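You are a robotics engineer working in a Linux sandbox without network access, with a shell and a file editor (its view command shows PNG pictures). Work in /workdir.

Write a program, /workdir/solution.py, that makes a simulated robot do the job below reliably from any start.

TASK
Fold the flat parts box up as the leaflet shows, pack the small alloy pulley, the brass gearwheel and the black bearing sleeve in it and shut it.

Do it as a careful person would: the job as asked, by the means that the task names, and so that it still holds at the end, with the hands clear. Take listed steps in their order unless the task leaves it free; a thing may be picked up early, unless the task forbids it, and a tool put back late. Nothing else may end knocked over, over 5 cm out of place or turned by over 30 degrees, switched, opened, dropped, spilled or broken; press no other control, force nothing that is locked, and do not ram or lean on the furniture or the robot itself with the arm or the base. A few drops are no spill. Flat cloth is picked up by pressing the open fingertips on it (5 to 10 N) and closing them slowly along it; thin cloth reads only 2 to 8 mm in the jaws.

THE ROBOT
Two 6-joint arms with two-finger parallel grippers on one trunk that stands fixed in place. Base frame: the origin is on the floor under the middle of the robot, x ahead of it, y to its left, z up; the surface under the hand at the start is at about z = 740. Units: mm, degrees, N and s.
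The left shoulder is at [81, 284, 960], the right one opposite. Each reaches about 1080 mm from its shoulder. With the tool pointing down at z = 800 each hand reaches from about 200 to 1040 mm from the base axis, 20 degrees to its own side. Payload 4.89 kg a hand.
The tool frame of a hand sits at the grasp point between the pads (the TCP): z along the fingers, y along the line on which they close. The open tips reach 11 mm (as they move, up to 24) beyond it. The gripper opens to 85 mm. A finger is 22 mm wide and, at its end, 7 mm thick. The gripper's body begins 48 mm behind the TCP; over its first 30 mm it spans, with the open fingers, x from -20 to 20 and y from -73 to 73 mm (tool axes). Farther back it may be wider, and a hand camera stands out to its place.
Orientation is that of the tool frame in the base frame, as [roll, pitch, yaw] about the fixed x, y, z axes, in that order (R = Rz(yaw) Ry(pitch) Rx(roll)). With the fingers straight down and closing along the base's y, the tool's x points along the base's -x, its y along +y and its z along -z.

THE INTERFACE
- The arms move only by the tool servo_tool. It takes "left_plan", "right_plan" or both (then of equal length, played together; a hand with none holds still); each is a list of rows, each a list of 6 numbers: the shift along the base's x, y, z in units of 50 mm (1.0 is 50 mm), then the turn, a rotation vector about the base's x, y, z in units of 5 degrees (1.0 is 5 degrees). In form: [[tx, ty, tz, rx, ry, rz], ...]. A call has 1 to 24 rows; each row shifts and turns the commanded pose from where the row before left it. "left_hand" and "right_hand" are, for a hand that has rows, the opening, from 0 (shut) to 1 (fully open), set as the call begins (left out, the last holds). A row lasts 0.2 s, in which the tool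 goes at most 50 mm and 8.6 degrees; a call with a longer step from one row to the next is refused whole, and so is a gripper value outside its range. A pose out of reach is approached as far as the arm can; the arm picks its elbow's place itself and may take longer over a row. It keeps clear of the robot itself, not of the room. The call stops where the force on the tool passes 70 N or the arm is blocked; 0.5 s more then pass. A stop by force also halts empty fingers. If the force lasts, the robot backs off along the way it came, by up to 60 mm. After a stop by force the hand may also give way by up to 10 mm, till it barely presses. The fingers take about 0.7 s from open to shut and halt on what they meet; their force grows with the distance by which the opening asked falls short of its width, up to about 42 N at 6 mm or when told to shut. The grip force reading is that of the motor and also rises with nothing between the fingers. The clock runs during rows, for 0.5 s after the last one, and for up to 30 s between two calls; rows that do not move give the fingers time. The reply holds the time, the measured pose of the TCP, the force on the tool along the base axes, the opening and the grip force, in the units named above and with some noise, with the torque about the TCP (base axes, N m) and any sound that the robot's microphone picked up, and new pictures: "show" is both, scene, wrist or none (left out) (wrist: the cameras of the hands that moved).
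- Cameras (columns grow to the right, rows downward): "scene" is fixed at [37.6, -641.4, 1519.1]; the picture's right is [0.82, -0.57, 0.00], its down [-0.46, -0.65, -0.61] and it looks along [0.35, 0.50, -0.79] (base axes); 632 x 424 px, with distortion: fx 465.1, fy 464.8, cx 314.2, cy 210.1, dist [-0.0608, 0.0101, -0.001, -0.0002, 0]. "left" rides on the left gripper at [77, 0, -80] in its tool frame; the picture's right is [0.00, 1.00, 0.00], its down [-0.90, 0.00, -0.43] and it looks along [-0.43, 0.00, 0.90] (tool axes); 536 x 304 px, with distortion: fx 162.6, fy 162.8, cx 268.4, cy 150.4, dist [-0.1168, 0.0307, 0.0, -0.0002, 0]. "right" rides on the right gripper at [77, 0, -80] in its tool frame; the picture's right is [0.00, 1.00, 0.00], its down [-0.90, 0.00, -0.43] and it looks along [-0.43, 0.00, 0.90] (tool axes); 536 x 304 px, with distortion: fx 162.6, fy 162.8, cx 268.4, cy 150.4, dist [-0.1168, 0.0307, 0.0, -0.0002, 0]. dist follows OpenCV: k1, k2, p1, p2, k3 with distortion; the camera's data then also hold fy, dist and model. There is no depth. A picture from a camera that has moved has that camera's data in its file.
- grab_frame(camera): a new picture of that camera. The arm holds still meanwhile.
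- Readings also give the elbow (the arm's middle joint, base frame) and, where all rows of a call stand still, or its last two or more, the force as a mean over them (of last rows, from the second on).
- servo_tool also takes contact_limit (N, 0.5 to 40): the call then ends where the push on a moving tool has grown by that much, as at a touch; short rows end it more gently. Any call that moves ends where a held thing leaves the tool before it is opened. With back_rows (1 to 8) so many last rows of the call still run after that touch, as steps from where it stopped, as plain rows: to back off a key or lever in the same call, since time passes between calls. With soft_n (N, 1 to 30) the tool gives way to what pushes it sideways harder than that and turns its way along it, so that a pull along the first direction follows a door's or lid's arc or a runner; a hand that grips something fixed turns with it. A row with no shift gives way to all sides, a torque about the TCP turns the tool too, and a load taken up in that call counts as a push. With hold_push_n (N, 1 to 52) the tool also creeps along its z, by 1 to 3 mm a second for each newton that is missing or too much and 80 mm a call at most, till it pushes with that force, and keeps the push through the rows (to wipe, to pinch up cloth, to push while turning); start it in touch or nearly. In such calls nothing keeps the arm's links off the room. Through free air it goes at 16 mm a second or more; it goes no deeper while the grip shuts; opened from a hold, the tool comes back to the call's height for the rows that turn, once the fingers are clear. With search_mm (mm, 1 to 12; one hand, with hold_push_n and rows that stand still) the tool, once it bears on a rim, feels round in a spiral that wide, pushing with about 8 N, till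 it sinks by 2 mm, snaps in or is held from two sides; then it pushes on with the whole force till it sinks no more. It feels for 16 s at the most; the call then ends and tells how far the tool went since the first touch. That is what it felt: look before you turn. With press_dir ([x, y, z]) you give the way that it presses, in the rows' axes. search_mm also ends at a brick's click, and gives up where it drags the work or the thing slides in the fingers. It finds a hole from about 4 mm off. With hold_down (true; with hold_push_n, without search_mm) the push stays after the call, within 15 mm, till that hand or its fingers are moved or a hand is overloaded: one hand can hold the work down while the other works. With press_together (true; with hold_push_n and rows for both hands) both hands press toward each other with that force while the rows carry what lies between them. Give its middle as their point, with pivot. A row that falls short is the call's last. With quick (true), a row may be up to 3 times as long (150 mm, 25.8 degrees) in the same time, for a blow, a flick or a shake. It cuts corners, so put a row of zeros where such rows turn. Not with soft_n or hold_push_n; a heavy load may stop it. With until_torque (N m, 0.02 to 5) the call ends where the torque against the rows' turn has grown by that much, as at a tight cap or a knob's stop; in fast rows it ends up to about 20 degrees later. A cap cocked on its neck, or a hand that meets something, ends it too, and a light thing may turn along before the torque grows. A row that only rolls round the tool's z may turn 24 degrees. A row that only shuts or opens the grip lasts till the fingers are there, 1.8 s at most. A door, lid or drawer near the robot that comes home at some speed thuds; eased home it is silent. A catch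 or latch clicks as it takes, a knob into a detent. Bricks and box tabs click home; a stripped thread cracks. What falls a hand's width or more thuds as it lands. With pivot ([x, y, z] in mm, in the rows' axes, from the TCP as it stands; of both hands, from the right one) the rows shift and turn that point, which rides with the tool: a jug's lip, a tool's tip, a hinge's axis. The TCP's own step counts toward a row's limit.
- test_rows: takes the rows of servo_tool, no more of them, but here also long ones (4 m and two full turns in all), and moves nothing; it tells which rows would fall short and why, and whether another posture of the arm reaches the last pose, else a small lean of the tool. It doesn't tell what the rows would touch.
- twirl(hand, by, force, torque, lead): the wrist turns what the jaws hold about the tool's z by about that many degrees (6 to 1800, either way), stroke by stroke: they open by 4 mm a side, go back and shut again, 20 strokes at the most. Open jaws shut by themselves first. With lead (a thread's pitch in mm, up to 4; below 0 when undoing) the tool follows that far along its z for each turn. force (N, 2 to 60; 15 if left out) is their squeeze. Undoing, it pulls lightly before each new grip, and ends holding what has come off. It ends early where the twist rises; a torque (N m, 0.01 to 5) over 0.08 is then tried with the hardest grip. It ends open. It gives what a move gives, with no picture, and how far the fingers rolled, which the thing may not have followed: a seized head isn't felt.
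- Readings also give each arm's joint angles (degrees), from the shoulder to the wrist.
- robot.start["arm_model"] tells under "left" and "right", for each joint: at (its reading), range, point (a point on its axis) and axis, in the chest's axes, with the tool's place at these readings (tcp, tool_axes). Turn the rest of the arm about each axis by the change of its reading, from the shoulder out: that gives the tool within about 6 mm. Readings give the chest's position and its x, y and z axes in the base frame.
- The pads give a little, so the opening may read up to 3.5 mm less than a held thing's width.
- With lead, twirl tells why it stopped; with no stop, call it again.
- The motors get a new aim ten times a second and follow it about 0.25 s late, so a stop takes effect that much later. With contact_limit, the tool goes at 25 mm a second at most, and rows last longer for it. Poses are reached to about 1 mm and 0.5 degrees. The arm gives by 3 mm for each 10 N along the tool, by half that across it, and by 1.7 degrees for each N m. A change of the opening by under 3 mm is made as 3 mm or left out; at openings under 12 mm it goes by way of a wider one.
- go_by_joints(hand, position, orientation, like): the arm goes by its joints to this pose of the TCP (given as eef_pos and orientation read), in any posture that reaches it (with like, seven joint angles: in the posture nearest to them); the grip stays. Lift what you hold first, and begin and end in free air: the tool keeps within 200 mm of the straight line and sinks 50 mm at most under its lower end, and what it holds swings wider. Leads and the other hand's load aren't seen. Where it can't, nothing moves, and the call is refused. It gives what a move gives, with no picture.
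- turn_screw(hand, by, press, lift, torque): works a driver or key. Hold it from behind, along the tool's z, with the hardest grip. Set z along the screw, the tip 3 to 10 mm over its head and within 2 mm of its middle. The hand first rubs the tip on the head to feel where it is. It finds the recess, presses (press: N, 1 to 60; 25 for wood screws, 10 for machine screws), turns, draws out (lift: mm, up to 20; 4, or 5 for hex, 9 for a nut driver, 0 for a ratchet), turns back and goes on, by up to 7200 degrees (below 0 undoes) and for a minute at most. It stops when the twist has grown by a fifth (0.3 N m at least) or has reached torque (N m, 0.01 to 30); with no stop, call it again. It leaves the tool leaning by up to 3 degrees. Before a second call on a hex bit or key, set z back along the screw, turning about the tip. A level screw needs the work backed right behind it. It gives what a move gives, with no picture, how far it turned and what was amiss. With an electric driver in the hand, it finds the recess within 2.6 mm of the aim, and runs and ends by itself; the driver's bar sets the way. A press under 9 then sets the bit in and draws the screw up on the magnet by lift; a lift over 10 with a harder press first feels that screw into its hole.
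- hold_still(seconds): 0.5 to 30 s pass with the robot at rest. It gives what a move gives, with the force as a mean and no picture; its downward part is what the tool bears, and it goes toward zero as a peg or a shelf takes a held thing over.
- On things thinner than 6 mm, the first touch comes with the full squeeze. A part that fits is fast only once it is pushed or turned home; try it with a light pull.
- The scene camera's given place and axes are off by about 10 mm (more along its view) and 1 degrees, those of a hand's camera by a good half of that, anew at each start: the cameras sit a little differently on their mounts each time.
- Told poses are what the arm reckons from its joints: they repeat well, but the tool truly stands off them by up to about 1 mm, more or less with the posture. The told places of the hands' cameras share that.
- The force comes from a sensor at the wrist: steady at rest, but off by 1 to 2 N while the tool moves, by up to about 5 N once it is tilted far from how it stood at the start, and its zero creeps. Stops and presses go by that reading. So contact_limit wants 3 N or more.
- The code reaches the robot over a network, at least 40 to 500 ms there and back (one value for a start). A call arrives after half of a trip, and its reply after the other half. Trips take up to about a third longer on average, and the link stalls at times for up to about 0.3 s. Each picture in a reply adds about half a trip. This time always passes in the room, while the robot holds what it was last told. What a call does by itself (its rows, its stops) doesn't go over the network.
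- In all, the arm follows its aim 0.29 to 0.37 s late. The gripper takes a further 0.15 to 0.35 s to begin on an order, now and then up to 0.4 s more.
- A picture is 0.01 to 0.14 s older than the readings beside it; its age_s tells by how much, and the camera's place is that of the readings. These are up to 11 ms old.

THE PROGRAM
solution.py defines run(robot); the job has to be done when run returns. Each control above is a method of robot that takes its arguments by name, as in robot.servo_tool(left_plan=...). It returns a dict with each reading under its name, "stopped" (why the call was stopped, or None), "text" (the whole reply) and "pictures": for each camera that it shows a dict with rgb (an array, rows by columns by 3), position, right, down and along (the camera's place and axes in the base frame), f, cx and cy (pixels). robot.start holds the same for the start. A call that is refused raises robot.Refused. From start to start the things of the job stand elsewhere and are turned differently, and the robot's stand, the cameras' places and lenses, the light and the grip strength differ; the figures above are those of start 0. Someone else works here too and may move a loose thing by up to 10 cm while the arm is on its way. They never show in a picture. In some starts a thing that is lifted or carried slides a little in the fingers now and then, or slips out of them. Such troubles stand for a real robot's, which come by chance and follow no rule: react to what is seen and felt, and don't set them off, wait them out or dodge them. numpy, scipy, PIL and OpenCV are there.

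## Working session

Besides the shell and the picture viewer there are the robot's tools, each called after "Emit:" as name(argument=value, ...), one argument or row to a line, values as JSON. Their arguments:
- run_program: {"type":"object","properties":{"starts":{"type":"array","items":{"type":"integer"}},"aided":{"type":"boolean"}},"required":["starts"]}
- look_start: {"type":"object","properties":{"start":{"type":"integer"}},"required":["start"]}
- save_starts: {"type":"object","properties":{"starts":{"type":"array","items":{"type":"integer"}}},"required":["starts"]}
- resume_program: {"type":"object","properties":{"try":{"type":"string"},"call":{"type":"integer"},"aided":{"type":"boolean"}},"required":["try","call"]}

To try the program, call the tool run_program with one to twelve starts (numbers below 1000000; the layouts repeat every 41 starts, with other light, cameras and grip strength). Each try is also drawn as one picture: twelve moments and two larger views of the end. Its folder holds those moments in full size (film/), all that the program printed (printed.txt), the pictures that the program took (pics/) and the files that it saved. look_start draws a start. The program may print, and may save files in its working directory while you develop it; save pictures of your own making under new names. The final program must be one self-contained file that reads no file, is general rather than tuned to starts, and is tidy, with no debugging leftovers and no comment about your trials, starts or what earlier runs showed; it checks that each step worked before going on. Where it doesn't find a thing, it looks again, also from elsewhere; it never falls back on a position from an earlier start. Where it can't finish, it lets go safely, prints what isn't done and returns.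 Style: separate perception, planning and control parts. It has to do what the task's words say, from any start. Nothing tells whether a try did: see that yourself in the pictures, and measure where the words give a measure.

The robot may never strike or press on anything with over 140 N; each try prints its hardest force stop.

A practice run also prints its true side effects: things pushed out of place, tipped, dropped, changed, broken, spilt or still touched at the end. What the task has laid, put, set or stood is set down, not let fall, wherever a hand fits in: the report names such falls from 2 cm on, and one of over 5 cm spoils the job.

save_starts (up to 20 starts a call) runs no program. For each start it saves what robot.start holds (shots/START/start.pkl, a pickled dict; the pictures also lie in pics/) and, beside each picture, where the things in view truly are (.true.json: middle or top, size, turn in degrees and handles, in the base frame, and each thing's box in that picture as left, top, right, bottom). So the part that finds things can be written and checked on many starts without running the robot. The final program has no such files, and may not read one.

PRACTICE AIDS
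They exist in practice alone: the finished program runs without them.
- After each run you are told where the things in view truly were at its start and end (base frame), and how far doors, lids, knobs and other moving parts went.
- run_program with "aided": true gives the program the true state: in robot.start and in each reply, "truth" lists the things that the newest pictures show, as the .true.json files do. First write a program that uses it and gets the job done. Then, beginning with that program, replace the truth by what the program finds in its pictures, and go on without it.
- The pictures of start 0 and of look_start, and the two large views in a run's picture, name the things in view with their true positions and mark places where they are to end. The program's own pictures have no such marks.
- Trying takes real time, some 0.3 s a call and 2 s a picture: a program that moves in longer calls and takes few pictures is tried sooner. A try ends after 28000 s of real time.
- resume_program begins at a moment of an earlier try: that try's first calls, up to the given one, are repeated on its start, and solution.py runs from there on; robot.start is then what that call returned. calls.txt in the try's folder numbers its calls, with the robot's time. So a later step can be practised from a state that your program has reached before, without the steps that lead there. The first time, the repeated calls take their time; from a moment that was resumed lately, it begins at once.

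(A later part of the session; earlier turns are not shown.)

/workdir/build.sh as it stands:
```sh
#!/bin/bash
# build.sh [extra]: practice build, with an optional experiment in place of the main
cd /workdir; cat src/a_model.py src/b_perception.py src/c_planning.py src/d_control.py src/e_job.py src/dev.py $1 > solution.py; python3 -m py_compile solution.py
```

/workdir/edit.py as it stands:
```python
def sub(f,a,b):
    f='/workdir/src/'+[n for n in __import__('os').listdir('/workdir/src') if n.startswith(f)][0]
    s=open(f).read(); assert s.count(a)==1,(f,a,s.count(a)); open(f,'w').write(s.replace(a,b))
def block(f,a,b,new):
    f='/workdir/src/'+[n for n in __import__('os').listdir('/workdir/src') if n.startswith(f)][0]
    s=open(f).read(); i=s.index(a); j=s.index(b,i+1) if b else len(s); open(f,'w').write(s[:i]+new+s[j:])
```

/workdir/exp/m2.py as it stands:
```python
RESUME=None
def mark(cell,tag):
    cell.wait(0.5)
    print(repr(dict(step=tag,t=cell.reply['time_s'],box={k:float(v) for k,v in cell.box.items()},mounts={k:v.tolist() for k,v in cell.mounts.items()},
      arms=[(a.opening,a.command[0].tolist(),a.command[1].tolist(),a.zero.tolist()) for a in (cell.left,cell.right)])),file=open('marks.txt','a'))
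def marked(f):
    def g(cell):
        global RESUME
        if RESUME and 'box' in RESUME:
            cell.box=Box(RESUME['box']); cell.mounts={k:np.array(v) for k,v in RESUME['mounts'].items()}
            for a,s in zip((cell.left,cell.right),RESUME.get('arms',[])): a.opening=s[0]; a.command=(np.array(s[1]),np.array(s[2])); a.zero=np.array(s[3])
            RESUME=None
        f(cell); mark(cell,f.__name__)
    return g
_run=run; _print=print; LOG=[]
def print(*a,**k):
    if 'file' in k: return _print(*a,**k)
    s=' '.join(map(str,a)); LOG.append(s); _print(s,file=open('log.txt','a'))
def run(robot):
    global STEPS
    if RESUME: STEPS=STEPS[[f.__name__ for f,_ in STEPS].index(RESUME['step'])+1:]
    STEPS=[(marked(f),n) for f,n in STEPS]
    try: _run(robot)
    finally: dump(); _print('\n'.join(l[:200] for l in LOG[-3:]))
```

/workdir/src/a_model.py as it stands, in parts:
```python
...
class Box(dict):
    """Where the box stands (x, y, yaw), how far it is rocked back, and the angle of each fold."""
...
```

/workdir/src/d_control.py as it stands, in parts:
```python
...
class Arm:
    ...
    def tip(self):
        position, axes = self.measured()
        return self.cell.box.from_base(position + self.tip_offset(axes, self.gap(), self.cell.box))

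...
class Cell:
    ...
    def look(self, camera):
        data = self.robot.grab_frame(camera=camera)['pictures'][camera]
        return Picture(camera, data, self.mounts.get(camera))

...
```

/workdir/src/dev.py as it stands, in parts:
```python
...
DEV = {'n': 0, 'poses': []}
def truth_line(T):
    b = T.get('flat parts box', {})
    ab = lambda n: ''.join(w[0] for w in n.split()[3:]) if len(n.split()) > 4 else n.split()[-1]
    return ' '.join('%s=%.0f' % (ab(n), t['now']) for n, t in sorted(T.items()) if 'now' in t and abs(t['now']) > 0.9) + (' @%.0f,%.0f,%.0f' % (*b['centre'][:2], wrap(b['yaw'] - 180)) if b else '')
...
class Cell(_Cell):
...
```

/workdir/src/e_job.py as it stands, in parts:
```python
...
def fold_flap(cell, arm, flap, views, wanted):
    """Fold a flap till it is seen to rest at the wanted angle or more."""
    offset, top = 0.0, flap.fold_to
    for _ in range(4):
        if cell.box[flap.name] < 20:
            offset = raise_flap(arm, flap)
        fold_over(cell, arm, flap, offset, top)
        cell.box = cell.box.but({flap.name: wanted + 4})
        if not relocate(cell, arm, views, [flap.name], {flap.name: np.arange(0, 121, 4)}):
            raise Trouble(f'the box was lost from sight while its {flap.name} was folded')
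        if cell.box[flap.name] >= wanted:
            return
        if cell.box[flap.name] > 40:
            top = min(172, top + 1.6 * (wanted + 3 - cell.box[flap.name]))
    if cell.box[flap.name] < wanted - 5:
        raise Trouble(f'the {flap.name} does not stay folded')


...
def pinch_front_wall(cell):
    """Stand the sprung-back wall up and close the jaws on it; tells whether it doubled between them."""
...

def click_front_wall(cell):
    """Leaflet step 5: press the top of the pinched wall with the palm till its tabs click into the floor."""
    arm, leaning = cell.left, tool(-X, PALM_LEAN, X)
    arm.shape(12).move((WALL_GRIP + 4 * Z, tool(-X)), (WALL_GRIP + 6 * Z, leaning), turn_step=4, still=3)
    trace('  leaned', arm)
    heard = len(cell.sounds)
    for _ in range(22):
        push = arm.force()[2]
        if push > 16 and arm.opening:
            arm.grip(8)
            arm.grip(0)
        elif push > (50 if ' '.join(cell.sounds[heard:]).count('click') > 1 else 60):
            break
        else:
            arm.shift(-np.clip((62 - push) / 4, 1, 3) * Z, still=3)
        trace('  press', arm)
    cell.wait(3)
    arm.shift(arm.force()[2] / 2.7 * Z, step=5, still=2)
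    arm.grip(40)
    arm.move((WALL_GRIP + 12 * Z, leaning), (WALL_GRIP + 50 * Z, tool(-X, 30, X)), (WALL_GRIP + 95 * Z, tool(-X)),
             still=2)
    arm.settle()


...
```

Emit:
resume_program(
  try="053_start20",
  call=105,
  aided=true,
)

```text
start 20: the program ran to its end; ended at 349 s after 59 calls; force stops 0; side effects: parts box is still touched; picture: runs/058_start20/film.png
truly, at the start (base frame, mm): flat parts box middle [419.0, -178.0, 741.0], turned -170.0 degrees; small alloy pulley middle [357.0, 42.0, 748.0], turned -171.0 degrees; flat parts box inside top [419.0, -180.0, 743.0], turned -170.0 degrees; brass gearwheel middle [447.0, 124.0, 748.0], turned -168.0 degrees; black bearing sleeve middle [565.0, 145.0, 748.0], turned 105.0 degrees; leaflet middle [745.0, -273.0, 873.0], turned -88.0 degrees; flat parts box left back ear middle [554.0, -270.0, 741.0], turned to 0.0 degrees (shut 90.0, open 0.0); flat parts box left lid wing middle [562.0, -382.0, 741.0], turned to 0.0 degrees (shut 90.0, open 0.0); flat parts box left side middle [535.0, -159.0, 741.0], turned to 0.0 degrees (shut 90.0, open 0.0); flat parts box back wall middle [438.0, -290.0, 741.0], turned to -0.0 degrees (shut 90.0, open 0.0); flat parts box lid middle [456.0, -396.0, 741.0], turned to 0.0 degrees (shut 90.0, open 0.0); flat parts box left front ear middle [517.0, -48.0, 741.0], turned to -0.0 degrees (shut 90.0, open 0.0); flat parts box inner wall middle [390.0, -8.0, 741.0], turned to -0.0 degrees (shut 90.0, open 0.0); flat parts box lid flap middle [473.0, -498.0, 741.0], turned to 0.0 degrees (shut 90.0, open 0.0); flat parts box wall top middle [395.0, -37.0, 741.0], turned to -0.0 degrees (shut 90.0, open 0.0); flat parts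 box right lid wing middle [350.0, -418.0, 741.0], turned to 0.0 degrees (shut 90.0, open 0.0)
truly, at the end (base frame, mm): flat parts box middle [444.0, -246.0, 741.0], turned -173.0 degrees; small alloy pulley middle [357.0, 42.0, 748.0], turned -171.0 degrees; flat parts box inside top [444.0, -247.0, 743.0], turned -173.0 degrees; brass gearwheel middle [447.0, 124.0, 748.0], turned -168.0 degrees; black bearing sleeve middle [565.0, 145.0, 748.0], turned 105.0 degrees; flat parts box back wall middle [458.0, -358.0, 741.0], turned to 0.0 degrees (shut 90.0, open 0.0); flat parts box inner wall middle [432.0, -153.0, 795.0], turned to 81.4 degrees (shut 90.0, open 0.0); flat parts box left side middle [535.0, -234.0, 768.0], turned to 88.4 degrees (shut 90.0, open 0.0); flat parts box right side middle [353.0, -257.0, 768.0], turned to 90.6 degrees (shut 90.0, open 0.0); flat parts box front wall middle [431.0, -143.0, 763.0], turned to 52.0 degrees (shut 90.0, open 0.0); flat parts box left front ear middle [496.0, -153.0, 769.0], turned to 86.1 degrees (shut 90.0, open 0.0); flat parts box left back ear middle [561.0, -342.0, 768.0], turned to -23.4 degrees (shut 90.0, open 0.0); flat parts box right front ear middle [372.0, -170.0, 768.0], turned to 87.8 degrees (shut 90.0, open 0.0); flat parts box right back ear middle [350.0, -365.0, 768.0], turned to -35.8 degrees (shut 90.0, open 0.0); flat parts box lid middle [471.0, -465.0, 741.0], turned to -0.0 degrees (shut 90.0, open 0.0); flat parts box left lid wing middle [579.0, -455.0, 742.0], turned to 0.1 degrees (shut 90.0, open 0.0)
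truly, parts that move: flat parts box left back ear turns from 90 (shut) to 0 (open) degrees: 0 at the start, -23.5 to 0 on the way, -23.4 at the end; flat parts box left lid wing turns from 90 (shut) to 0 (open) degrees: 0 at the start, 0 to 0.1 on the way, 0.1 at the end; flat parts box left side turns from 90 (shut) to 0 (open) degrees: 0 at the start, 0 to 90.6 on the way, 88.4 at the end; flat parts box back wall turns from 90 (shut) to 0 (open) degrees: -0 at the start, -0 to 0.3 on the way, 0 at the end; flat parts box lid turns from 90 (shut) to 0 (open) degrees: 0 at the start, -0.3 to 0 on the way, -0 at the end; flat parts box left front ear turns from 90 (shut) to 0 (open) degrees: -0 at the start, -0 to 91.1 on the way, 86.1 at the end; flat parts box inner wall turns from 90 (shut) to 0 (open) degrees: -0 at the start, -0 to 138.4 on the way, 81.4 at the end; flat parts box lid flap turns from 90 (shut) to 0 (open) degrees: 0 at the start, 0 to 0 on the way, 0 at the end
,-248,6
258   close l tip [ -0.2 101.6  34.1] F [ 0.2 17.8  2.2] op 53.6
261 False l tip [ -0.1 176.3  99.8] F [-0.6  0.2 -0.2] op 85.1 fw=52 iw=58 lbe=-24 lfe=82 ls=82 rbe=-36 rfe=82 rs=84 @444,-248,6
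273   wall up l tip [ 0.4 74.9 78.8] F [ 0.4  2.3 -0.9] op 0.0
275   bend l tip [ 0.4 70.4 69.2] F [1.5 2.2 0.4] op 0.0
276   bend l tip [ 0.3 67.4 59.3] F [1.4 2.  3.2] op 0.0
278   bend l tip [ 0.1 65.3 57.8] F [ 0.8  0.7 10.3] op 0.0
280   bend l tip [ 0.1 64.8 52.6] F [ 0.2 -0.6  9.6] op 0.0
281   bend l tip [ 0.3 64.4 47.5] F [ 1.4 -3.6  9.4] op 0.0
282   bend l tip [ 0.1 64.4 45.4] F [ 1.3 -3.9 11. ] op 0.0
284   bend l tip [ 0.1 64.3 42.9] F [-0.2 -5.4 11.9] op 0.0
290 again l tip [  0.3  89.6 114.7] F [ 0.4  1.3 -1.8] op 0.0 fw=52 iw=81 lbe=-24 lfe=86 ls=88 rbe=-36 rfe=87 rs=90 @444,-248,6
298   close l tip [-0.5 90.  34.8] F [-0.5  1.3  0.4] op 43.7
300   close l tip [-0.  88.6 33.9] F [0.1 1.4 0.9] op 33.1
303   close l tip [ 0.1 89.6 30.2] F [0.9 0.4 0.8] op 28.3
   TEXT ['stopped in row 6 (left hand): the held thing left the tool; the commanded pose is now the measured one']
   TEXT ['stopped in row 1 (left hand): the held thing left the tool; the commanded pose is now the measured one']
   TEXT ['stopped in row 1 (left hand): the held thing left the tool; the commanded pose is now the measured one']
   TEXT ['stopped in row 1 (left hand): the held thing left the tool; the commanded pose is now the measured one']
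311   close l tip [ 0.7 88.5 30.9] F [ 0.4 -0.2  5.7] op 19.1
312   close l tip [ 0.5 89.6 29.5] F [ 1.6 -3.7  6.6] op 17.9
312 True l tip [ 0.5 89.6 29.5] F [ 1.6 -3.7  6.6] op 17.9 fw=90 iw=134 lbe=-23 lfe=90 ls=90 rbe=-36 rfe=90 rs=90 wt=24 @444,-246,6
318   leaned l tip [ 1.5 83.5 34.1] F [0.4 3.  8.8] op 14.5
319   press l tip [ 1.2 83.8 31.8] F [-0.5  3.4 11.8] op 14.0
321   press l tip [ 1.  83.8 29.4] F [ 0.1  5.3 11.4] op 14.0
323   press l tip [ 1.2 83.6 28.2] F [-1.5  3.5 17.2] op 13.6
327   press l tip [ 1.4 85.2 27.6] F [-3.  10.9 18.1] op 9.2
329   press l tip [ 1.4 85.  27.5] F [-3.1 11.7 24.2] op 9.2
330   press l tip [ 1.4 84.9 27.5] F [-4.7 13.  32.7] op 9.2
332   press l tip [ 1.5 84.8 27.4] F [-7.2 11.7 41.2] op 9.2
334   press l tip [ 1.6 84.7 27.2] F [-8.8 13.  49.9] op 9.2
336   press l tip [ 1.6 84.7 26.9] F [-10.3  14.2  58.5] op 9.2
337   press l tip [ 1.6 84.6 26.8] F [-8.6 12.6 60.8] op 9.2
349 end l tip [ -0.2  82.3 119.4] F [0. 0. 0.] op 40.0 fw=52 iw=81 lbe=-23 lfe=86 ls=88 rbe=-36 rfe=88 rs=91 @444,-246,7
```

```bash
cd /workdir && awk '$2>305 && $2<322' runs/058_start20/calls.txt | tr '\n' ';'; cat > /tmp/e1.py <<'EOF'
from edit import *
sub('e_',"        if push > 16 and arm.opening:","        if arm.opening and push > (16 if arm.tip()[2] < 26.3 else 34):")
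EOF
python3 /tmp/e1.py; cat > exp/s4.py <<'EOF'
def st(cell,tag):
    cell.look('left'); cell.look('right'); cell.look('scene'); trace(tag,cell.left,' '.join(w for w in truth_line(DEV.pop('truth')).split() if w[:2] in 'fw iw wt'))
_trace=trace
def trace(tag,*a):
    if tag.startswith('  '): st(DEV['cell'],tag.strip())
    else: _trace(tag,*a)
def run(robot):
    cell=Cell(robot); cell.box=Box(x=444.0,y=-247.5,yaw=5.9); L,R=cell.left,cell.right
    L.opening=12; R.opening=0
    click_front_wall(cell); st(cell,'end')
EOF
./build.sh exp/s4.py
```

```text
140 306.5 s servo_tool;141 308.2 s servo_tool;142 310.0 s servo_tool;143 311.0 s servo_tool;144 312.5 s servo_tool;145 312.7 s grab_frame;146 313.0 s grab_frame;147 317.7 s servo_tool;148 319.4 s servo_tool;149 321.2 s servo_tool;
```

Emit:
resume_program(
  try="058_start20",
  call=146,
  aided=true,
)

```text
start 20: the program ran to its end; ended at 362 s after 53 calls; force stops 0; side effects: parts box is still touched; picture: runs/059_start20/film.png
truly, at the start (base frame, mm): flat parts box middle [419.0, -178.0, 741.0], turned -170.0 degrees; small alloy pulley middle [357.0, 42.0, 748.0], turned -171.0 degrees; flat parts box inside top [419.0, -180.0, 743.0], turned -170.0 degrees; brass gearwheel middle [447.0, 124.0, 748.0], turned -168.0 degrees; black bearing sleeve middle [565.0, 145.0, 748.0], turned 105.0 degrees; leaflet middle [745.0, -273.0, 873.0], turned -88.0 degrees; flat parts box left back ear middle [554.0, -270.0, 741.0], turned to 0.0 degrees (shut 90.0, open 0.0); flat parts box left lid wing middle [562.0, -382.0, 741.0], turned to 0.0 degrees (shut 90.0, open 0.0); flat parts box left side middle [535.0, -159.0, 741.0], turned to 0.0 degrees (shut 90.0, open 0.0);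 flat parts box back wall middle [438.0, -290.0, 741.0], turned to -0.0 degrees (shut 90.0, open 0.0); flat parts box lid middle [456.0, -396.0, 741.0], turned to 0.0 degrees (shut 90.0, open 0.0); flat parts box left front ear middle [517.0, -48.0, 741.0], turned to -0.0 degrees (shut 90.0, open 0.0); flat parts box inner wall middle [390.0, -8.0, 741.0], turned to -0.0 degrees (shut 90.0, open 0.0); flat parts box lid flap middle [473.0, -498.0, 741.0], turned to 0.0 degrees (shut 90.0, open 0.0); flat parts box wall top middle [395.0, -37.0, 741.0], turned to -0.0 degrees (shut 90.0, open 0.0); flat parts box right lid wing middle [350.0, -418.0, 741.0], turned to 0.0 degrees (shut 90.0, open 0.0)
truly, at the end (base frame, mm): flat parts box middle [445.0, -249.0, 741.0], turned -174.0 degrees; small alloy pulley middle [357.0, 42.0, 748.0], turned -171.0 degrees; flat parts box inside top [445.0, -251.0, 743.0], turned -174.0 degrees; brass gearwheel middle [447.0, 124.0, 748.0], turned -168.0 degrees; black bearing sleeve middle [565.0, 145.0, 748.0], turned 105.0 degrees; flat parts box wall top middle [435.0, -166.0, 795.0], turned to 84.3 degrees (shut 90.0, open 0.0); flat parts box back wall middle [458.0, -362.0, 741.0], turned to 0.0 degrees (shut 90.0, open 0.0); flat parts box left side middle [536.0, -239.0, 768.0], turned to 90.0 degrees (shut 90.0, open 0.0); flat parts box right side middle [354.0, -260.0, 768.0], turned to 90.3 degrees (shut 90.0, open 0.0); flat parts box inner wall middle [436.0, -170.0, 769.0], turned to 94.9 degrees (shut 90.0, open 0.0); flat parts box front wall middle [435.0, -163.0, 768.0], turned to 89.5 degrees (shut 90.0, open 0.0); flat parts box left back ear middle [560.0, -347.0, 768.0], turned to -23.4 degrees (shut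 90.0, open 0.0); flat parts box right back ear middle [349.0, -368.0, 768.0], turned to -35.8 degrees (shut 90.0, open 0.0); flat parts box lid middle [470.0, -469.0, 741.0], turned to -0.0 degrees (shut 90.0, open 0.0); flat parts box left lid wing middle [577.0, -460.0, 742.0], turned to 0.1 degrees (shut 90.0, open 0.0); flat parts box right lid wing middle [363.0, -485.0, 742.0], turned to 0.1 degrees (shut 90.0, open 0.0)
truly, parts that move: flat parts box left back ear turns from 90 (shut) to 0 (open) degrees: 0 at the start, -23.5 to 0 on the way, -23.4 at the end; flat parts box left lid wing turns from 90 (shut) to 0 (open) degrees: 0 at the start, 0 to 0.1 on the way, 0.1 at the end; flat parts box left side turns from 90 (shut) to 0 (open) degrees: 0 at the start, 0 to 90.3 on the way, 90 at the end; flat parts box back wall turns from 90 (shut) to 0 (open) degrees: -0 at the start, -0.7 to 0.3 on the way, 0 at the end; flat parts box lid turns from 90 (shut) to 0 (open) degrees: 0 at the start, -0.3 to 0.2 on the way, -0 at the end; flat parts box left front ear turns from 90 (shut) to 0 (open) degrees: -0 at the start, -0 to 91.1 on the way, 90 at the end; flat parts box inner wall turns from 90 (shut) to 0 (open) degrees: -0 at the start, -0 to 138.4 on the way, 94.9 at the end; flat parts box lid flap turns from 90 (shut) to 0 (open) degrees: 0 at the start, 0 to 0 on the way, 0 at the end
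318 leaned l tip [ 1.5 84.7 30.3] F [ 0.6 -3.3  9.9] op 13.1 fw=90 iw=125 wt=47
320 press l tip [ 1.3 84.8 28. ] F [-0.2 -3.4 13.9] op 13.1 fw=90 iw=124 wt=49
   TEXT ['stopped in row 4 (left hand): the held thing left the tool; the commanded pose is now the measured one']
325 press l tip [ 1.4 83.6 27.3] F [-3.2  2.8  9.7] op 12.9 fw=90 iw=118 wt=56
328 press l tip [ 1.4 83.4 26.6] F [-3.5  2.7 16.4] op 12.9 fw=90 iw=114 wt=60
330 press l tip [ 1.5 83.1 25.7] F [-4.4  3.  21.1] op 13.1 fw=90 iw=105 wt=69
336 press l tip [ 1.1 81.6 25.3] F [-4.6  1.  20.9] op 9.7 fw=90 iw=111 wt=69
338 press l tip [ 1.4 81.7 25. ] F [-5.7 -2.1 27.9] op 9.2 fw=90 iw=110 wt=70
341 press l tip [ 1.6 81.5 24.7] F [-6.2  1.3 34.3] op 9.2 fw=90 iw=109 wt=71
344 press l tip [ 1.7 81.5 24.6] F [-7.9  2.6 43.2] op 9.7 fw=90 iw=109 wt=72
346 press l tip [ 1.9 81.5 24.1] F [-9.4  3.9 51.1] op 9.7 fw=90 iw=102 wt=78
   TEXT ['heard: click, click']
349 press l tip [ 2.1 81.4 23.6] F [-8.3  3.  56.7] op 9.7 fw=90 iw=99 wt=82
361 end l tip [ -0.2  83.  119.6] F [0. 0. 0.] op 40.5 fw=90 iw=95 wt=84
```

```bash
cd /workdir && cat runs/059*/printed.txt | cut -c1-150
```

```text
318 leaned l tip [ 1.5 84.7 30.3] F [ 0.6 -3.3  9.9] op 13.1 fw=90 iw=125 wt=47
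320 press l tip [ 1.3 84.8 28. ] F [-0.2 -3.4 13.9] op 13.1 fw=90 iw=124 wt=49
   TEXT ['stopped in row 4 (left hand): the held thing left the tool; the commanded pose is now the measured one']
325 press l tip [ 1.4 83.6 27.3] F [-3.2  2.8  9.7] op 12.9 fw=90 iw=118 wt=56
328 press l tip [ 1.4 83.4 26.6] F [-3.5  2.7 16.4] op 12.9 fw=90 iw=114 wt=60
330 press l tip [ 1.5 83.1 25.7] F [-4.4  3.  21.1] op 13.1 fw=90 iw=105 wt=69
336 press l tip [ 1.1 81.6 25.3] F [-4.6  1.  20.9] op 9.7 fw=90 iw=111 wt=69
338 press l tip [ 1.4 81.7 25. ] F [-5.7 -2.1 27.9] op 9.2 fw=90 iw=110 wt=70
341 press l tip [ 1.6 81.5 24.7] F [-6.2  1.3 34.3] op 9.2 fw=90 iw=109 wt=71
344 press l tip [ 1.7 81.5 24.6] F [-7.9  2.6 43.2] op 9.7 fw=90 iw=109 wt=72
346 press l tip [ 1.9 81.5 24.1] F [-9.4  3.9 51.1] op 9.7 fw=90 iw=102 wt=78
   TEXT ['heard: click, click']
349 press l tip [ 2.1 81.4 23.6] F [-8.3  3.  56.7] op 9.7 fw=90 iw=99 wt=82
361 end l tip [ -0.2  83.  119.6] F [0. 0. 0.] op 40.5 fw=90 iw=95 wt=84
```

```bash
cd /workdir && cat > /tmp/e1.py <<'EOF'
from edit import *
sub('e_',"arm.tip()[2] < 26.3 else 34","arm.tip()[2] < pinch_height else 34")
sub('e_','''def click_front_wall(cell):
    """Leaflet step 5: press the top of the pinched wall with the palm till its tabs click into the floor."""
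''','''def click_front_wall(cell, pinch_height):
    """Leaflet step 5: press the top of the wall with the palm till its tabs click into the floor.

    The jaws guide the wall loosely down to the pinch height; there they shut, which brings the tabs to the slots.
    """
''')
sub('e_',"""    for _ in range(4):
        if not pinch_front_wall(cell):""","""    for pinch_height in (26.3, 25.5, 24.8, 24):
        if not pinch_front_wall(cell):""")
sub('e_',"        click_front_wall(cell)\n","        click_front_wall(cell, pinch_height)\n")
EOF
python3 /tmp/e1.py; ./build.sh exp/m2.py
```

```text
(no output)
```

Emit:
run_program(
  starts=[6,32,39,38,19,22],
  aided=true,
)

```text
start 6: the program ran to its end; ended at 670 s after 293 calls; force stops 0; side effects: parts box lid is still touched; picture: runs/060_start6/film.png
truly, at the start (base frame, mm): flat parts box middle [569.0, -245.0, 741.0], turned 149.0 degrees; small alloy pulley middle [657.0, 0.0, 748.0], turned 169.0 degrees; flat parts box inside top [568.0, -246.0, 743.0], turned 149.0 degrees; brass gearwheel middle [635.0, 90.0, 748.0], turned -3.0 degrees; black bearing sleeve middle [489.0, 120.0, 748.0], turned 115.0 degrees; flat parts box left back ear middle [611.0, -402.0, 741.0], turned to 0.0 degrees (shut 90.0, open 0.0); flat parts box left side middle [670.0, -306.0, 741.0], turned to 0.0 degrees (shut 90.0, open 0.0); flat parts box left lid wing middle [544.0, -493.0, 741.0], turned to 0.0 degrees (shut 90.0, open 0.0); flat parts box back wall middle [510.0, -341.0, 741.0], turned to -0.0 degrees (shut 90.0, open 0.0); flat parts box left front ear middle [728.0, -210.0, 741.0], turned to -0.0 degrees (shut 90.0, open 0.0); flat parts box lid middle [453.0, -434.0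, 741.0], turned to 0.0 degrees (shut 90.0, open 0.0); leaflet middle [860.0, -161.0, 873.0], turned -97.0 degrees; flat parts box front wall middle [628.0, -148.0, 741.0], turned to -0.0 degrees (shut 90.0, open 0.0); flat parts box wall top middle [643.0, -123.0, 741.0], turned to -0.0 degrees (shut 90.0, open 0.0); flat parts box lid flap middle [400.0, -522.0, 741.0], turned to 0.0 degrees (shut 90.0, open 0.0); flat parts box right back ear middle [409.0, -279.0, 741.0], turned to 0.0 degrees (shut 90.0, open 0.0)
truly, at the end (base frame, mm): flat parts box middle [482.0, -270.0, 783.0], turned 180.0 degrees; small alloy pulley middle [657.0, 0.0, 748.0], turned 169.0 degrees; brass gearwheel middle [635.0, 90.0, 748.0], turned -3.0 degrees; flat parts box lid middle [482.0, -480.0, 741.0], turned to -0.0 degrees (shut 90.0, open 0.0); flat parts box back wall middle [482.0, -372.0, 741.0], turned to 28.9 degrees (shut 90.0, open 0.0); flat parts box left lid wing middle [567.0, -484.0, 762.0], turned to 96.1 degrees (shut 90.0, open 0.0); flat parts box right lid wing middle [397.0, -483.0, 762.0], turned to 97.1 degrees (shut 90.0, open 0.0); flat parts box right back ear middle [419.0, -358.0, 765.0], turned to 83.6 degrees (shut 90.0, open 0.0); flat parts box lid flap middle [482.0, -570.0, 762.0], turned to 68.0 degrees (shut 90.0, open 0.0); flat parts box left side middle [574.0, -283.0, 807.0], turned to 88.8 degrees (shut 90.0, open 0.0); flat parts box right side middle [390.0, -282.0, 807.0], turned to 88.9 degrees (shut 90.0, open 0.0); flat parts box inner wall middle [482.0, -214.0, 847.0], turned to 100.9 degrees (shut 90.0, open 0.0); flat parts box wall top middle [482.0, -223.0, 871.0], turned to 78.1 degrees (shut 90.0, open 0.0); flat parts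 box front wall middle [482.0, -207.0, 849.0], turned to 89.6 degrees (shut 90.0, open 0.0)
truly, parts that move: flat parts box left back ear turns from 90 (shut) to 0 (open) degrees: 0 at the start, -68 to 152.2 on the way, 86 at the end; flat parts box left side turns from 90 (shut) to 0 (open) degrees: 0 at the start, 0 to 157.8 on the way, 88.8 at the end; flat parts box left lid wing turns from 90 (shut) to 0 (open) degrees: 0 at the start, 0 to 163.2 on the way, 96.1 at the end; flat parts box back wall turns from 90 (shut) to 0 (open) degrees: -0 at the start, -0 to 89.1 on the way, 28.9 at the end; flat parts box left front ear turns from 90 (shut) to 0 (open) degrees: -0 at the start, -68.1 to 143 on the way, 89.6 at the end; flat parts box lid turns from 90 (shut) to 0 (open) degrees: 0 at the start, -1.2 to 0.2 on the way, -0 at the end; flat parts box front wall turns from 90 (shut) to 0 (open) degrees: -0 at the start, -0.1 to 90.5 on the way, 89.6 at the end; flat parts box wall top turns from 90 (shut) to 0 (open) degrees: -0 at the start, -0.4 to 83.1 on the way, 78.1 at the end
The right hand could not be taken clear: the right arm cannot reach that far.
   TEXT ['left hand out of reach, approached as far as the arm can: row 1 (row 1: the arm would meet the other arm; short by 10.0 mm and 0.0 degrees)']
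The left hand could not be taken clear: the left arm cannot reach that far.

start 32: the program ran to its end; ended at 531 s after 242 calls; force stops 1, the hardest at 86 N; side effects: none; picture: runs/060_start32/film.png
truly, at the start (base frame, mm): flat parts box middle [358.0, -180.0, 741.0], turned 177.0 degrees; small alloy pulley middle [324.0, 80.0, 748.0], turned -139.0 degrees; flat parts box inside top [358.0, -182.0, 743.0], turned 177.0 degrees; brass gearwheel middle [497.0, 204.0, 748.0], turned 135.0 degrees; black bearing sleeve middle [440.0, 102.0, 748.0], turned -25.0 degrees; leaflet middle [706.0, -177.0, 873.0], turned -83.0 degrees; flat parts box left back ear middle [470.0, -299.0, 741.0], turned to 0.0 degrees (shut 90.0, open 0.0); flat parts box left side middle [476.0, -187.0, 741.0], turned to 0.0 degrees (shut 90.0, open 0.0); flat parts box left lid wing middle [454.0, -410.0, 741.0], turned to 0.0 degrees (shut 90.0, open 0.0); flat parts box back wall middle [352.0, -294.0, 741.0], turned to -0.0 degrees (shut 90.0, open 0.0); flat parts box left front ear middle [482.0, -74.0, 741.0], turned to -0.0 degrees (shut 90.0, open 0.0); flat parts box lid middle [347.0, -401.0, 741.0], turned to 0.0 degrees (shut 90.0, open 0.0); flat parts box front wall middle [364.0, -67.0, 741.0], turned to -0.0 degrees (shut 90.0, open 0.0); flat parts box wall top middle [366.0, -38.0, 741.0], turned to -0.0 degrees (shut 90.0, open 0.0); flat parts box lid flap middle [341.0, -505.0, 741.0], turned to 0.0 degrees (shut 90.0, open 0.0); flat parts box right back ear middle [234.0, -287.0, 741.0], turned to 0.0 degrees (shut 90.0, open 0.0)
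truly, at the end (base frame, mm): flat parts box middle [421.0, -257.0, 741.0], turned -173.0 degrees; small alloy pulley middle [324.0, 80.0, 748.0], turned -139.0 degrees; flat parts box inside top [422.0, -258.0, 743.0], turned -173.0 degrees; brass gearwheel middle [497.0, 204.0, 748.0], turned 135.0 degrees; black bearing sleeve middle [440.0, 102.0, 748.0], turned -25.0 degrees; flat parts box lid flap middle [456.0, -534.0, 859.0], turned to 67.2 degrees (shut 90.0, open 0.0); flat parts box left lid wing middle [531.0, -446.0, 821.0], turned to 96.0 degrees (shut 90.0, open 0.0); flat parts box lid middle [447.0, -462.0, 801.0], turned to -0.5 degrees (shut 90.0, open 0.0); flat parts box right lid wing middle [363.0, -467.0, 821.0], turned to 97.4 degrees (shut 90.0, open 0.0); flat parts box back wall middle [435.0, -366.0, 753.0], turned to 26.5 degrees (shut 90.0, open 0.0); flat parts box left back ear middle [494.0, -333.0, 769.0], turned to 86.1 degrees (shut 90.0, open 0.0); flat parts box right back ear middle [370.0, -351.0, 769.0], turned to 82.8 degrees (shut 90.0, open 0.0); flat parts box left side middle [513.0, -245.0, 768.0], turned to 88.8 degrees (shut 90.0, open 0.0)
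truly, parts that move: flat parts box left back ear turns from 90 (shut) to 0 (open) degrees: 0 at the start, -68.3 to 153.2 on the way, 86.1 at the end; flat parts box left side turns from 90 (shut) to 0 (open) degrees: 0 at the start, 0 to 157.8 on the way, 88.8 at the end; flat parts box left lid wing turns from 90 (shut) to 0 (open) degrees: 0 at the start, 0 to 163.5 on the way, 96 at the end; flat parts box back wall turns from 90 (shut) to 0 (open) degrees: -0 at the start, -0 to 89.2 on the way, 26.5 at the end; flat parts box left front ear turns from 90 (shut) to 0 (open) degrees: -0 at the start, -68.3 to 143.6 on the way, 89.6 at the end; flat parts box lid turns from 90 (shut) to 0 (open) degrees: 0 at the start, -1.2 to 0.1 on the way, -0.5 at the end; flat parts box front wall turns from 90 (shut) to 0 (open) degrees: -0 at the start, -0.1 to 90.5 on the way, 89.6 at the end; flat parts box wall top turns from 90 (shut) to 0 (open) degrees: -0 at the start, -0.3 to 83.2 on the way, 78.5 at the end
   TEXT ['stops so far: 1, the hardest at 86 N']
   TEXT ['stops so far: 1, the hardest at 86 N']
   TEXT ['stops so far: 1, the hardest at 86 N']

start 39: the program ran to its end; ended at 434 s after 198 calls; force stops 0; side effects: none; picture: runs/060_start39/film.png
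truly, at the start (base frame, mm): flat parts box middle [403.0, -144.0, 741.0], turned -173.0 degrees; small alloy pulley middle [353.0, 77.0, 748.0], turned 168.0 degrees; flat parts box inside top [404.0, -146.0, 743.0], turned -173.0 degrees; brass gearwheel middle [635.0, 19.0, 748.0], turned -135.0 degrees; black bearing sleeve middle [446.0, 127.0, 748.0], turned -9.0 degrees; leaflet middle [728.0, -277.0, 873.0], turned -105.0 degrees; flat parts box left front ear middle [507.0, -18.0, 741.0], turned to -0.0 degrees (shut 90.0, open 0.0); flat parts box left lid wing middle [538.0, -354.0, 741.0], turned to 0.0 degrees (shut 90.0, open 0.0); flat parts box inner wall middle [382.0, 27.0, 741.0], turned to -0.0 degrees (shut 90.0, open 0.0); flat parts box wall top middle [386.0, -2.0, 741.0], turned to -0.0 degrees (shut 90.0, open 0.0); flat parts box left back ear middle [534.0, -242.0, 741.0], turned to 0.0 degrees (shut 90.0, open 0.0); flat parts box front wall middle [390.0, -32.0, 741.0], turned to -0.0 degrees (shut 90.0, open 0.0); flat parts box left side middle [521.0, -130.0, 741.0], turned to 0.0 degrees (shut 90.0, open 0.0); flat parts box lid middle [430.0, -364.0, 741.0], turned to 0.0 degrees (shut 90.0, open 0.0); flat parts box lid flap middle [443.0, -467.0, 741.0], turned to 0.0 degrees (shut 90.0, open 0.0); flat parts box back wall middle [417.0, -257.0, 741.0], turned to -0.0 degrees (shut 90.0, open 0.0)
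truly, at the end (base frame, mm): flat parts box middle [423.0, -257.0, 786.0], turned 180.0 degrees; small alloy pulley middle [353.0, 77.0, 748.0], turned 168.0 degrees; flat parts box inside top [423.0, -259.0, 787.0], turned 180.0 degrees; brass gearwheel middle [635.0, 19.0, 748.0], turned -135.0 degrees; black bearing sleeve middle [446.0, 127.0, 748.0], turned -9.0 degrees; flat parts box lid flap middle [421.0, -569.0, 742.0], turned to 0.3 degrees (shut 90.0, open 0.0); flat parts box left lid wing middle [530.0, -469.0, 742.0], turned to 0.3 degrees (shut 90.0, open 0.0); flat parts box lid middle [422.0, -465.0, 742.0], turned to -0.6 degrees (shut 90.0, open 0.0); flat parts box left back ear middle [485.0, -344.0, 765.0], turned to 85.5 degrees (shut 90.0, open 0.0); flat parts box right lid wing middle [314.0, -468.0, 742.0], turned to 0.3 degrees (shut 90.0, open 0.0); flat parts box back wall middle [422.0, -357.0, 742.0], turned to 31.5 degrees (shut 90.0, open 0.0); flat parts box left side middle [515.0, -271.0, 809.0], turned to 89.1 degrees (shut 90.0, open 0.0); flat parts box right back ear middle [360.0, -344.0, 765.0], turned to 84.1 degrees (shut 90.0, open 0.0); flat parts box wall top middle [423.0, -213.0, 875.0], turned to 83.5 degrees (shut 90.0, open 0.0); leaflet middle [728.0, -277.0, 873.0], turned -105.0 degrees; flat parts box right side middle [331.0, -270.0, 809.0], turned to 89.2 degrees (shut 90.0, open 0.0)
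truly, parts that move: flat parts box left front ear turns from 90 (shut) to 0 (open) degrees: -0 at the start, -70.1 to 143.5 on the way, 89.6 at the end; flat parts box left lid wing turns from 90 (shut) to 0 (open) degrees: 0 at the start, 0 to 0.3 on the way, 0.3 at the end; flat parts box inner wall turns from 90 (shut) to 0 (open) degrees: -0 at the start, -0 to 132.2 on the way, 95.7 at the end; flat parts box wall top turns from 90 (shut) to 0 (open) degrees: -0 at the start, -0.3 to 88 on the way, 83.5 at the end; flat parts box left back ear turns from 90 (shut) to 0 (open) degrees: 0 at the start, -70 to 151.6 on the way, 85.5 at the end; flat parts box front wall turns from 90 (shut) to 0 (open) degrees: -0 at the start, -0.1 to 90.5 on the way, 89.5 at the end; flat parts box left side turns from 90 (shut) to 0 (open) degrees: 0 at the start, 0 to 158.4 on the way, 89.1 at the end; flat parts box lid turns from 90 (shut) to 0 (open) degrees: 0 at the start, -1.2 to 0.1 on the way, -0.6 at the end
      TRUE bw=32 iw=96 lbe=86 ls=89 rbe=84 rs=89 wt=84 @423,-257,0
   TEXT ["right hand out of reach, approached as far as the arm can: row 2 (row 2: the arm would meet the robot's body; short by 35.0 mm and 0.0 degrees)"]
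Stopped: the right arm cannot reach that far. Not done: folding the lid's wings and tuck; packing the pulley, the gearwheel and the sleeve; shutting the lid.

start 38: the program ran to its end; ended at 454 s after 210 calls; force stops 0; side effects: none; picture: runs/060_start38/film.png
truly, at the start (base frame, mm): flat parts box middle [371.0, -240.0, 741.0], turned 170.0 degrees; small alloy pulley middle [576.0, 106.0, 748.0], turned -147.0 degrees; flat parts box inside top [371.0, -241.0, 743.0], turned 170.0 degrees; brass gearwheel middle [335.0, 79.0, 748.0], turned 53.0 degrees; black bearing sleeve middle [426.0, 40.0, 748.0], turned 110.0 degrees; leaflet middle [750.0, -277.0, 873.0], turned -106.0 degrees; flat parts box left back ear middle [468.0, -371.0, 741.0], turned to 0.0 degrees (shut 90.0, open 0.0); flat parts box left side middle [487.0, -260.0, 741.0], turned to 0.0 degrees (shut 90.0, open 0.0); flat parts box left lid wing middle [439.0, -479.0, 741.0], turned to 0.0 degrees (shut 90.0, open 0.0); flat parts box left front ear middle [506.0, -149.0, 741.0], turned to -0.0 degrees (shut 90.0, open 0.0); flat parts box back wall middle [352.0, -351.0, 741.0], turned to -0.0 degrees (shut 90.0, open 0.0); flat parts box lid middle [333.0, -458.0, 741.0], turned to 0.0 degrees (shut 90.0, open 0.0); flat parts box front wall middle [390.0, -128.0, 741.0], turned to -0.0 degrees (shut 90.0, open 0.0); flat parts box wall top middle [395.0, -98.0, 741.0], turned to -0.0 degrees (shut 90.0, open 0.0); flat parts box inner wall middle [400.0, -70.0, 741.0], turned to -0.0 degrees (shut 90.0, open 0.0); flat parts box lid flap middle [316.0, -560.0, 741.0], turned to 0.0 degrees (shut 90.0, open 0.0)
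truly, at the end (base frame, mm): flat parts box middle [426.0, -270.0, 741.0], turned -180.0 degrees; small alloy pulley middle [576.0, 106.0, 748.0], turned -147.0 degrees; flat parts box inside top [426.0, -271.0, 743.0], turned -180.0 degrees; brass gearwheel middle [335.0, 79.0, 748.0], turned 53.0 degrees; black bearing sleeve middle [426.0, 40.0, 748.0], turned 110.0 degrees; flat parts box lid flap middle [427.0, -594.0, 742.0], turned to 0.1 degrees (shut 90.0, open 0.0); flat parts box left lid wing middle [535.0, -494.0, 742.0], turned to -0.0 degrees (shut 90.0, open 0.0); flat parts box lid middle [427.0, -491.0, 742.0], turned to -0.4 degrees (shut 90.0, open 0.0); flat parts box left back ear middle [534.0, -376.0, 768.0], turned to -34.6 degrees (shut 90.0, open 0.0); flat parts box right lid wing middle [319.0, -495.0, 742.0], turned to 0.0 degrees (shut 90.0, open 0.0); flat parts box back wall middle [426.0, -383.0, 742.0], turned to 0.3 degrees (shut 90.0, open 0.0); flat parts box right back ear middle [319.0, -378.0, 768.0], turned to -34.1 degrees (shut 90.0, open 0.0); flat parts box left side middle [517.0, -269.0, 768.0], turned to 91.2 degrees (shut 90.0, open 0.0); leaflet middle [750.0, -277.0, 873.0], turned -106.0 degrees; flat parts box right side middle [335.0, -270.0, 768.0], turned to 91.0 degrees (shut 90.0, open 0.0)
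truly, parts that move: flat parts box left back ear turns from 90 (shut) to 0 (open) degrees: 0 at the start, -67.9 to 0.1 on the way, -34.6 at the end; flat parts box left side turns from 90 (shut) to 0 (open) degrees: 0 at the start, 0 to 157.8 on the way, 91.2 at the end; flat parts box left lid wing turns from 90 (shut) to 0 (open) degrees: 0 at the start, -0.1 to 0 on the way, -0 at the end; flat parts box left front ear turns from 90 (shut) to 0 (open) degrees: -0 at the start, -68 to 143.7 on the way, 88.3 at the end; flat parts box back wall turns from 90 (shut) to 0 (open) degrees: -0 at the start, -0 to 0.5 on the way, 0.3 at the end; flat parts box lid turns from 90 (shut) to 0 (open) degrees: 0 at the start, -0.6 to 0 on the way, -0.4 at the end; flat parts box front wall turns from 90 (shut) to 0 (open) degrees: -0 at the start, -0.1 to 90.5 on the way, 51.9 at the end; flat parts box wall top turns from 90 (shut) to 0 (open) degrees: -0 at the start, -0.4 to 69.9 on the way, 23.9 at the end
437   bend l tip [-0.6 67.7 54.9] F [-9.1  2.  26.5] op 0.0
439   bend l tip [-0.5 67.  55. ] F [-10.3   3.3  32.9] op 0.0
Stopped: the inner wall did not click into the floor. Not done: folding and locking the front wall; folding the back ears in; folding the back wall up; folding the lid's wings and tuck; packing the pu

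start 19: the program ran to its end; ended at 502 s after 234 calls; force stops 0; side effects: none; picture: runs/060_start19/film.png
truly, at the start (base frame, mm): flat parts box middle [456.0, -200.0, 741.0], turned -179.0 degrees; small alloy pulley middle [412.0, 181.0, 748.0], turned -57.0 degrees; flat parts box inside top [456.0, -202.0, 743.0], turned -179.0 degrees; brass gearwheel middle [313.0, 168.0, 748.0], turned 177.0 degrees; black bearing sleeve middle [602.0, 1.0, 748.0], turned 46.0 degrees; leaflet middle [738.0, -299.0, 873.0], turned -83.0 degrees; flat parts box left back ear middle [576.0, -310.0, 741.0], turned to 0.0 degrees (shut 90.0, open 0.0); flat parts box left side middle [575.0, -198.0, 741.0], turned to 0.0 degrees (shut 90.0, open 0.0); flat parts box left lid wing middle [568.0, -423.0, 741.0], turned to 0.0 degrees (shut 90.0, open 0.0); flat parts box back wall middle [458.0, -313.0, 741.0], turned to -0.0 degrees (shut 90.0, open 0.0); flat parts box left front ear middle [572.0, -85.0, 741.0], turned to -0.0 degrees (shut 90.0, open 0.0); flat parts box lid middle [460.0, -421.0, 741.0], turned to 0.0 degrees (shut 90.0, open 0.0); flat parts box front wall middle [454.0, -87.0, 741.0], turned to -0.0 degrees (shut 90.0, open 0.0); flat parts box lid flap middle [462.0, -525.0, 741.0], turned to 0.0 degrees (shut 90.0, open 0.0); flat parts box wall top middle [454.0, -57.0, 741.0], turned to -0.0 degrees (shut 90.0, open 0.0); flat parts box inner wall middle [453.0, -27.0, 741.0], turned to -0.0 degrees (shut 90.0, open 0.0)
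truly, at the end (base frame, mm): flat parts box middle [434.0, -250.0, 741.0], turned -176.0 degrees; small alloy pulley middle [412.0, 181.0, 748.0], turned -57.0 degrees; flat parts box inside top [434.0, -251.0, 743.0], turned -176.0 degrees; black bearing sleeve middle [602.0, 1.0, 748.0], turned 46.0 degrees; flat parts box lid flap middle [457.0, -573.0, 742.0], turned to 0.0 degrees (shut 90.0, open 0.0); flat parts box left lid wing middle [557.0, -466.0, 742.0], turned to 0.0 degrees (shut 90.0, open 0.0); flat parts box lid middle [450.0, -470.0, 742.0], turned to -0.3 degrees (shut 90.0, open 0.0); flat parts box right lid wing middle [342.0, -481.0, 742.0], turned to 0.0 degrees (shut 90.0, open 0.0); flat parts box left back ear middle [549.0, -349.0, 769.0], turned to -36.1 degrees (shut 90.0, open 0.0); flat parts box back wall middle [442.0, -363.0, 742.0], turned to 0.3 degrees (shut 90.0, open 0.0); flat parts box right back ear middle [334.0, -364.0, 769.0], turned to -36.5 degrees (shut 90.0, open 0.0); leaflet middle [738.0, -299.0, 873.0], turned -83.0 degrees; flat parts box left side middle [524.0, -243.0, 768.0], turned to 91.7 degrees (shut 90.0, open 0.0)
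truly, parts that move: flat parts box left back ear turns from 90 (shut) to 0 (open) degrees: 0 at the start, -68.7 to 0.1 on the way, -36.1 at the end; flat parts box left side turns from 90 (shut) to 0 (open) degrees: 0 at the start, 0 to 158 on the way, 91.7 at the end; flat parts box left lid wing turns from 90 (shut) to 0 (open) degrees: 0 at the start, 0 to 0 on the way, 0 at the end; flat parts box back wall turns from 90 (shut) to 0 (open) degrees: -0 at the start, -0 to 0.6 on the way, 0.3 at the end; flat parts box left front ear turns from 90 (shut) to 0 (open) degrees: -0 at the start, -68.7 to 144.2 on the way, 88.5 at the end; flat parts box lid turns from 90 (shut) to 0 (open) degrees: 0 at the start, -0.6 to 0 on the way, -0.3 at the end; flat parts box front wall turns from 90 (shut) to 0 (open) degrees: -0 at the start, -0.1 to 90.5 on the way, 51.4 at the end; flat parts box lid flap turns from 90 (shut) to 0 (open) degrees: 0 at the start, -0.1 to 0 on the way, 0 at the end
485   bend l tip [ 0.5 66.7 54.6] F [-7.   5.7 27.4] op 0.0
487   bend l tip [ 0.4 66.2 54.7] F [-8.3  7.  34.1] op 0.0
Stopped: the inner wall did not click into the floor. Not done: folding and locking the front wall; folding the back ears in; folding the back wall up; folding the lid's wings and tuck; packing the pu

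start 22: the program ran to its end; ended at 609 s after 245 calls; force stops 0; side effects: none; picture: runs/060_start22/film.png
truly, at the start (base frame, mm): flat parts box middle [488.0, -238.0, 741.0], turned 165.0 degrees; small alloy pulley middle [487.0, 52.0, 748.0], turned -55.0 degrees; flat parts box inside top [487.0, -240.0, 743.0], turned 165.0 degrees; brass gearwheel middle [556.0, 213.0, 748.0], turned 96.0 degrees; black bearing sleeve middle [573.0, 133.0, 748.0], turned 102.0 degrees; flat parts box left side middle [601.0, -270.0, 741.0], turned to 0.0 degrees (shut 90.0, open 0.0); flat parts box left back ear middle [571.0, -378.0, 741.0], turned to 0.0 degrees (shut 90.0, open 0.0); flat parts box inner wall middle [534.0, -72.0, 741.0], turned to -0.0 degrees (shut 90.0, open 0.0); flat parts box left front ear middle [631.0, -161.0, 741.0], turned to -0.0 degrees (shut 90.0, open 0.0); flat parts box wall top middle [526.0, -100.0, 741.0], turned to -0.0 degrees (shut 90.0, open 0.0); leaflet middle [870.0, -142.0, 873.0], turned -94.0 degrees; flat parts box back wall middle [457.0, -348.0, 741.0], turned to -0.0 degrees (shut 90.0, open 0.0); flat parts box front wall middle [518.0, -129.0, 741.0], turned to -0.0 degrees (shut 90.0, open 0.0); flat parts box left lid wing middle [531.0, -484.0, 741.0], turned to 0.0 degrees (shut 90.0, open 0.0); flat parts box right front ear middle [404.0, -99.0, 741.0], turned to -0.0 degrees (shut 90.0, open 0.0); flat parts box lid middle [429.0, -452.0, 741.0], turned to 0.0 degrees (shut 90.0, open 0.0)
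truly, at the end (base frame, mm): flat parts box middle [474.0, -257.0, 741.0], turned 179.0 degrees; small alloy pulley middle [487.0, 52.0, 748.0], turned -55.0 degrees; flat parts box inside top [474.0, -259.0, 743.0], turned 179.0 degrees; brass gearwheel middle [556.0, 213.0, 748.0], turned 96.0 degrees; black bearing sleeve middle [573.0, 133.0, 748.0], turned 102.0 degrees; flat parts box lid flap middle [468.0, -534.0, 869.0], turned to 55.3 degrees (shut 90.0, open 0.0); flat parts box left lid wing middle [554.0, -456.0, 827.0], turned to 96.8 degrees (shut 90.0, open 0.0); flat parts box lid middle [470.0, -461.0, 808.0], turned to -1.0 degrees (shut 90.0, open 0.0); flat parts box right lid wing middle [385.0, -452.0, 827.0], turned to 97.2 degrees (shut 90.0, open 0.0); flat parts box back wall middle [472.0, -367.0, 755.0], turned to 30.1 degrees (shut 90.0, open 0.0); flat parts box left back ear middle [535.0, -343.0, 769.0], turned to 86.7 degrees (shut 90.0, open 0.0); flat parts box right back ear middle [410.0, -342.0, 768.0], turned to 84.4 degrees (shut 90.0, open 0.0); flat parts box left side middle [566.0, -259.0, 768.0], turned to 89.0 degrees (shut 90.0, open 0.0)
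truly, parts that move: flat parts box left side turns from 90 (shut) to 0 (open) degrees: 0 at the start, 0 to 158.2 on the way, 89 at the end; flat parts box left back ear turns from 90 (shut) to 0 (open) degrees: 0 at the start, -69.5 to 153.2 on the way, 86.7 at the end; flat parts box inner wall turns from 90 (shut) to 0 (open) degrees: -0 at the start, -0 to 130.4 on the way, 96.7 at the end; flat parts box left front ear turns from 90 (shut) to 0 (open) degrees: -0 at the start, -69.5 to 145.8 on the way, 89.6 at the end; flat parts box wall top turns from 90 (shut) to 0 (open) degrees: -0 at the start, -0.2 to 87.9 on the way, 82.5 at the end; flat parts box back wall turns from 90 (shut) to 0 (open) degrees: -0 at the start, -0 to 89.2 on the way, 30.1 at the end; flat parts box front wall turns from 90 (shut) to 0 (open) degrees: -0 at the start, -0.1 to 90.5 on the way, 89.5 at the end; flat parts box left lid wing turns from 90 (shut) to 0 (open) degrees: 0 at the start, 0 to 164.2 on the way, 96.8 at the end
595   tuck pinched r tip [   1.1 -294.4   15.9] F [ 0.2 -1.5  2.1] op 0.0
   TEXT ['left hand out of reach, approached as far as the arm can: row 1 (row 1: the arm would meet the other arm; short by 24.0 mm and 0.0 degrees)']
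Stopped: the left arm cannot reach that far. Not done: folding the lid's wings and tuck; packing the pulley, the gearwheel and the sleeve; shutting the lid.
```

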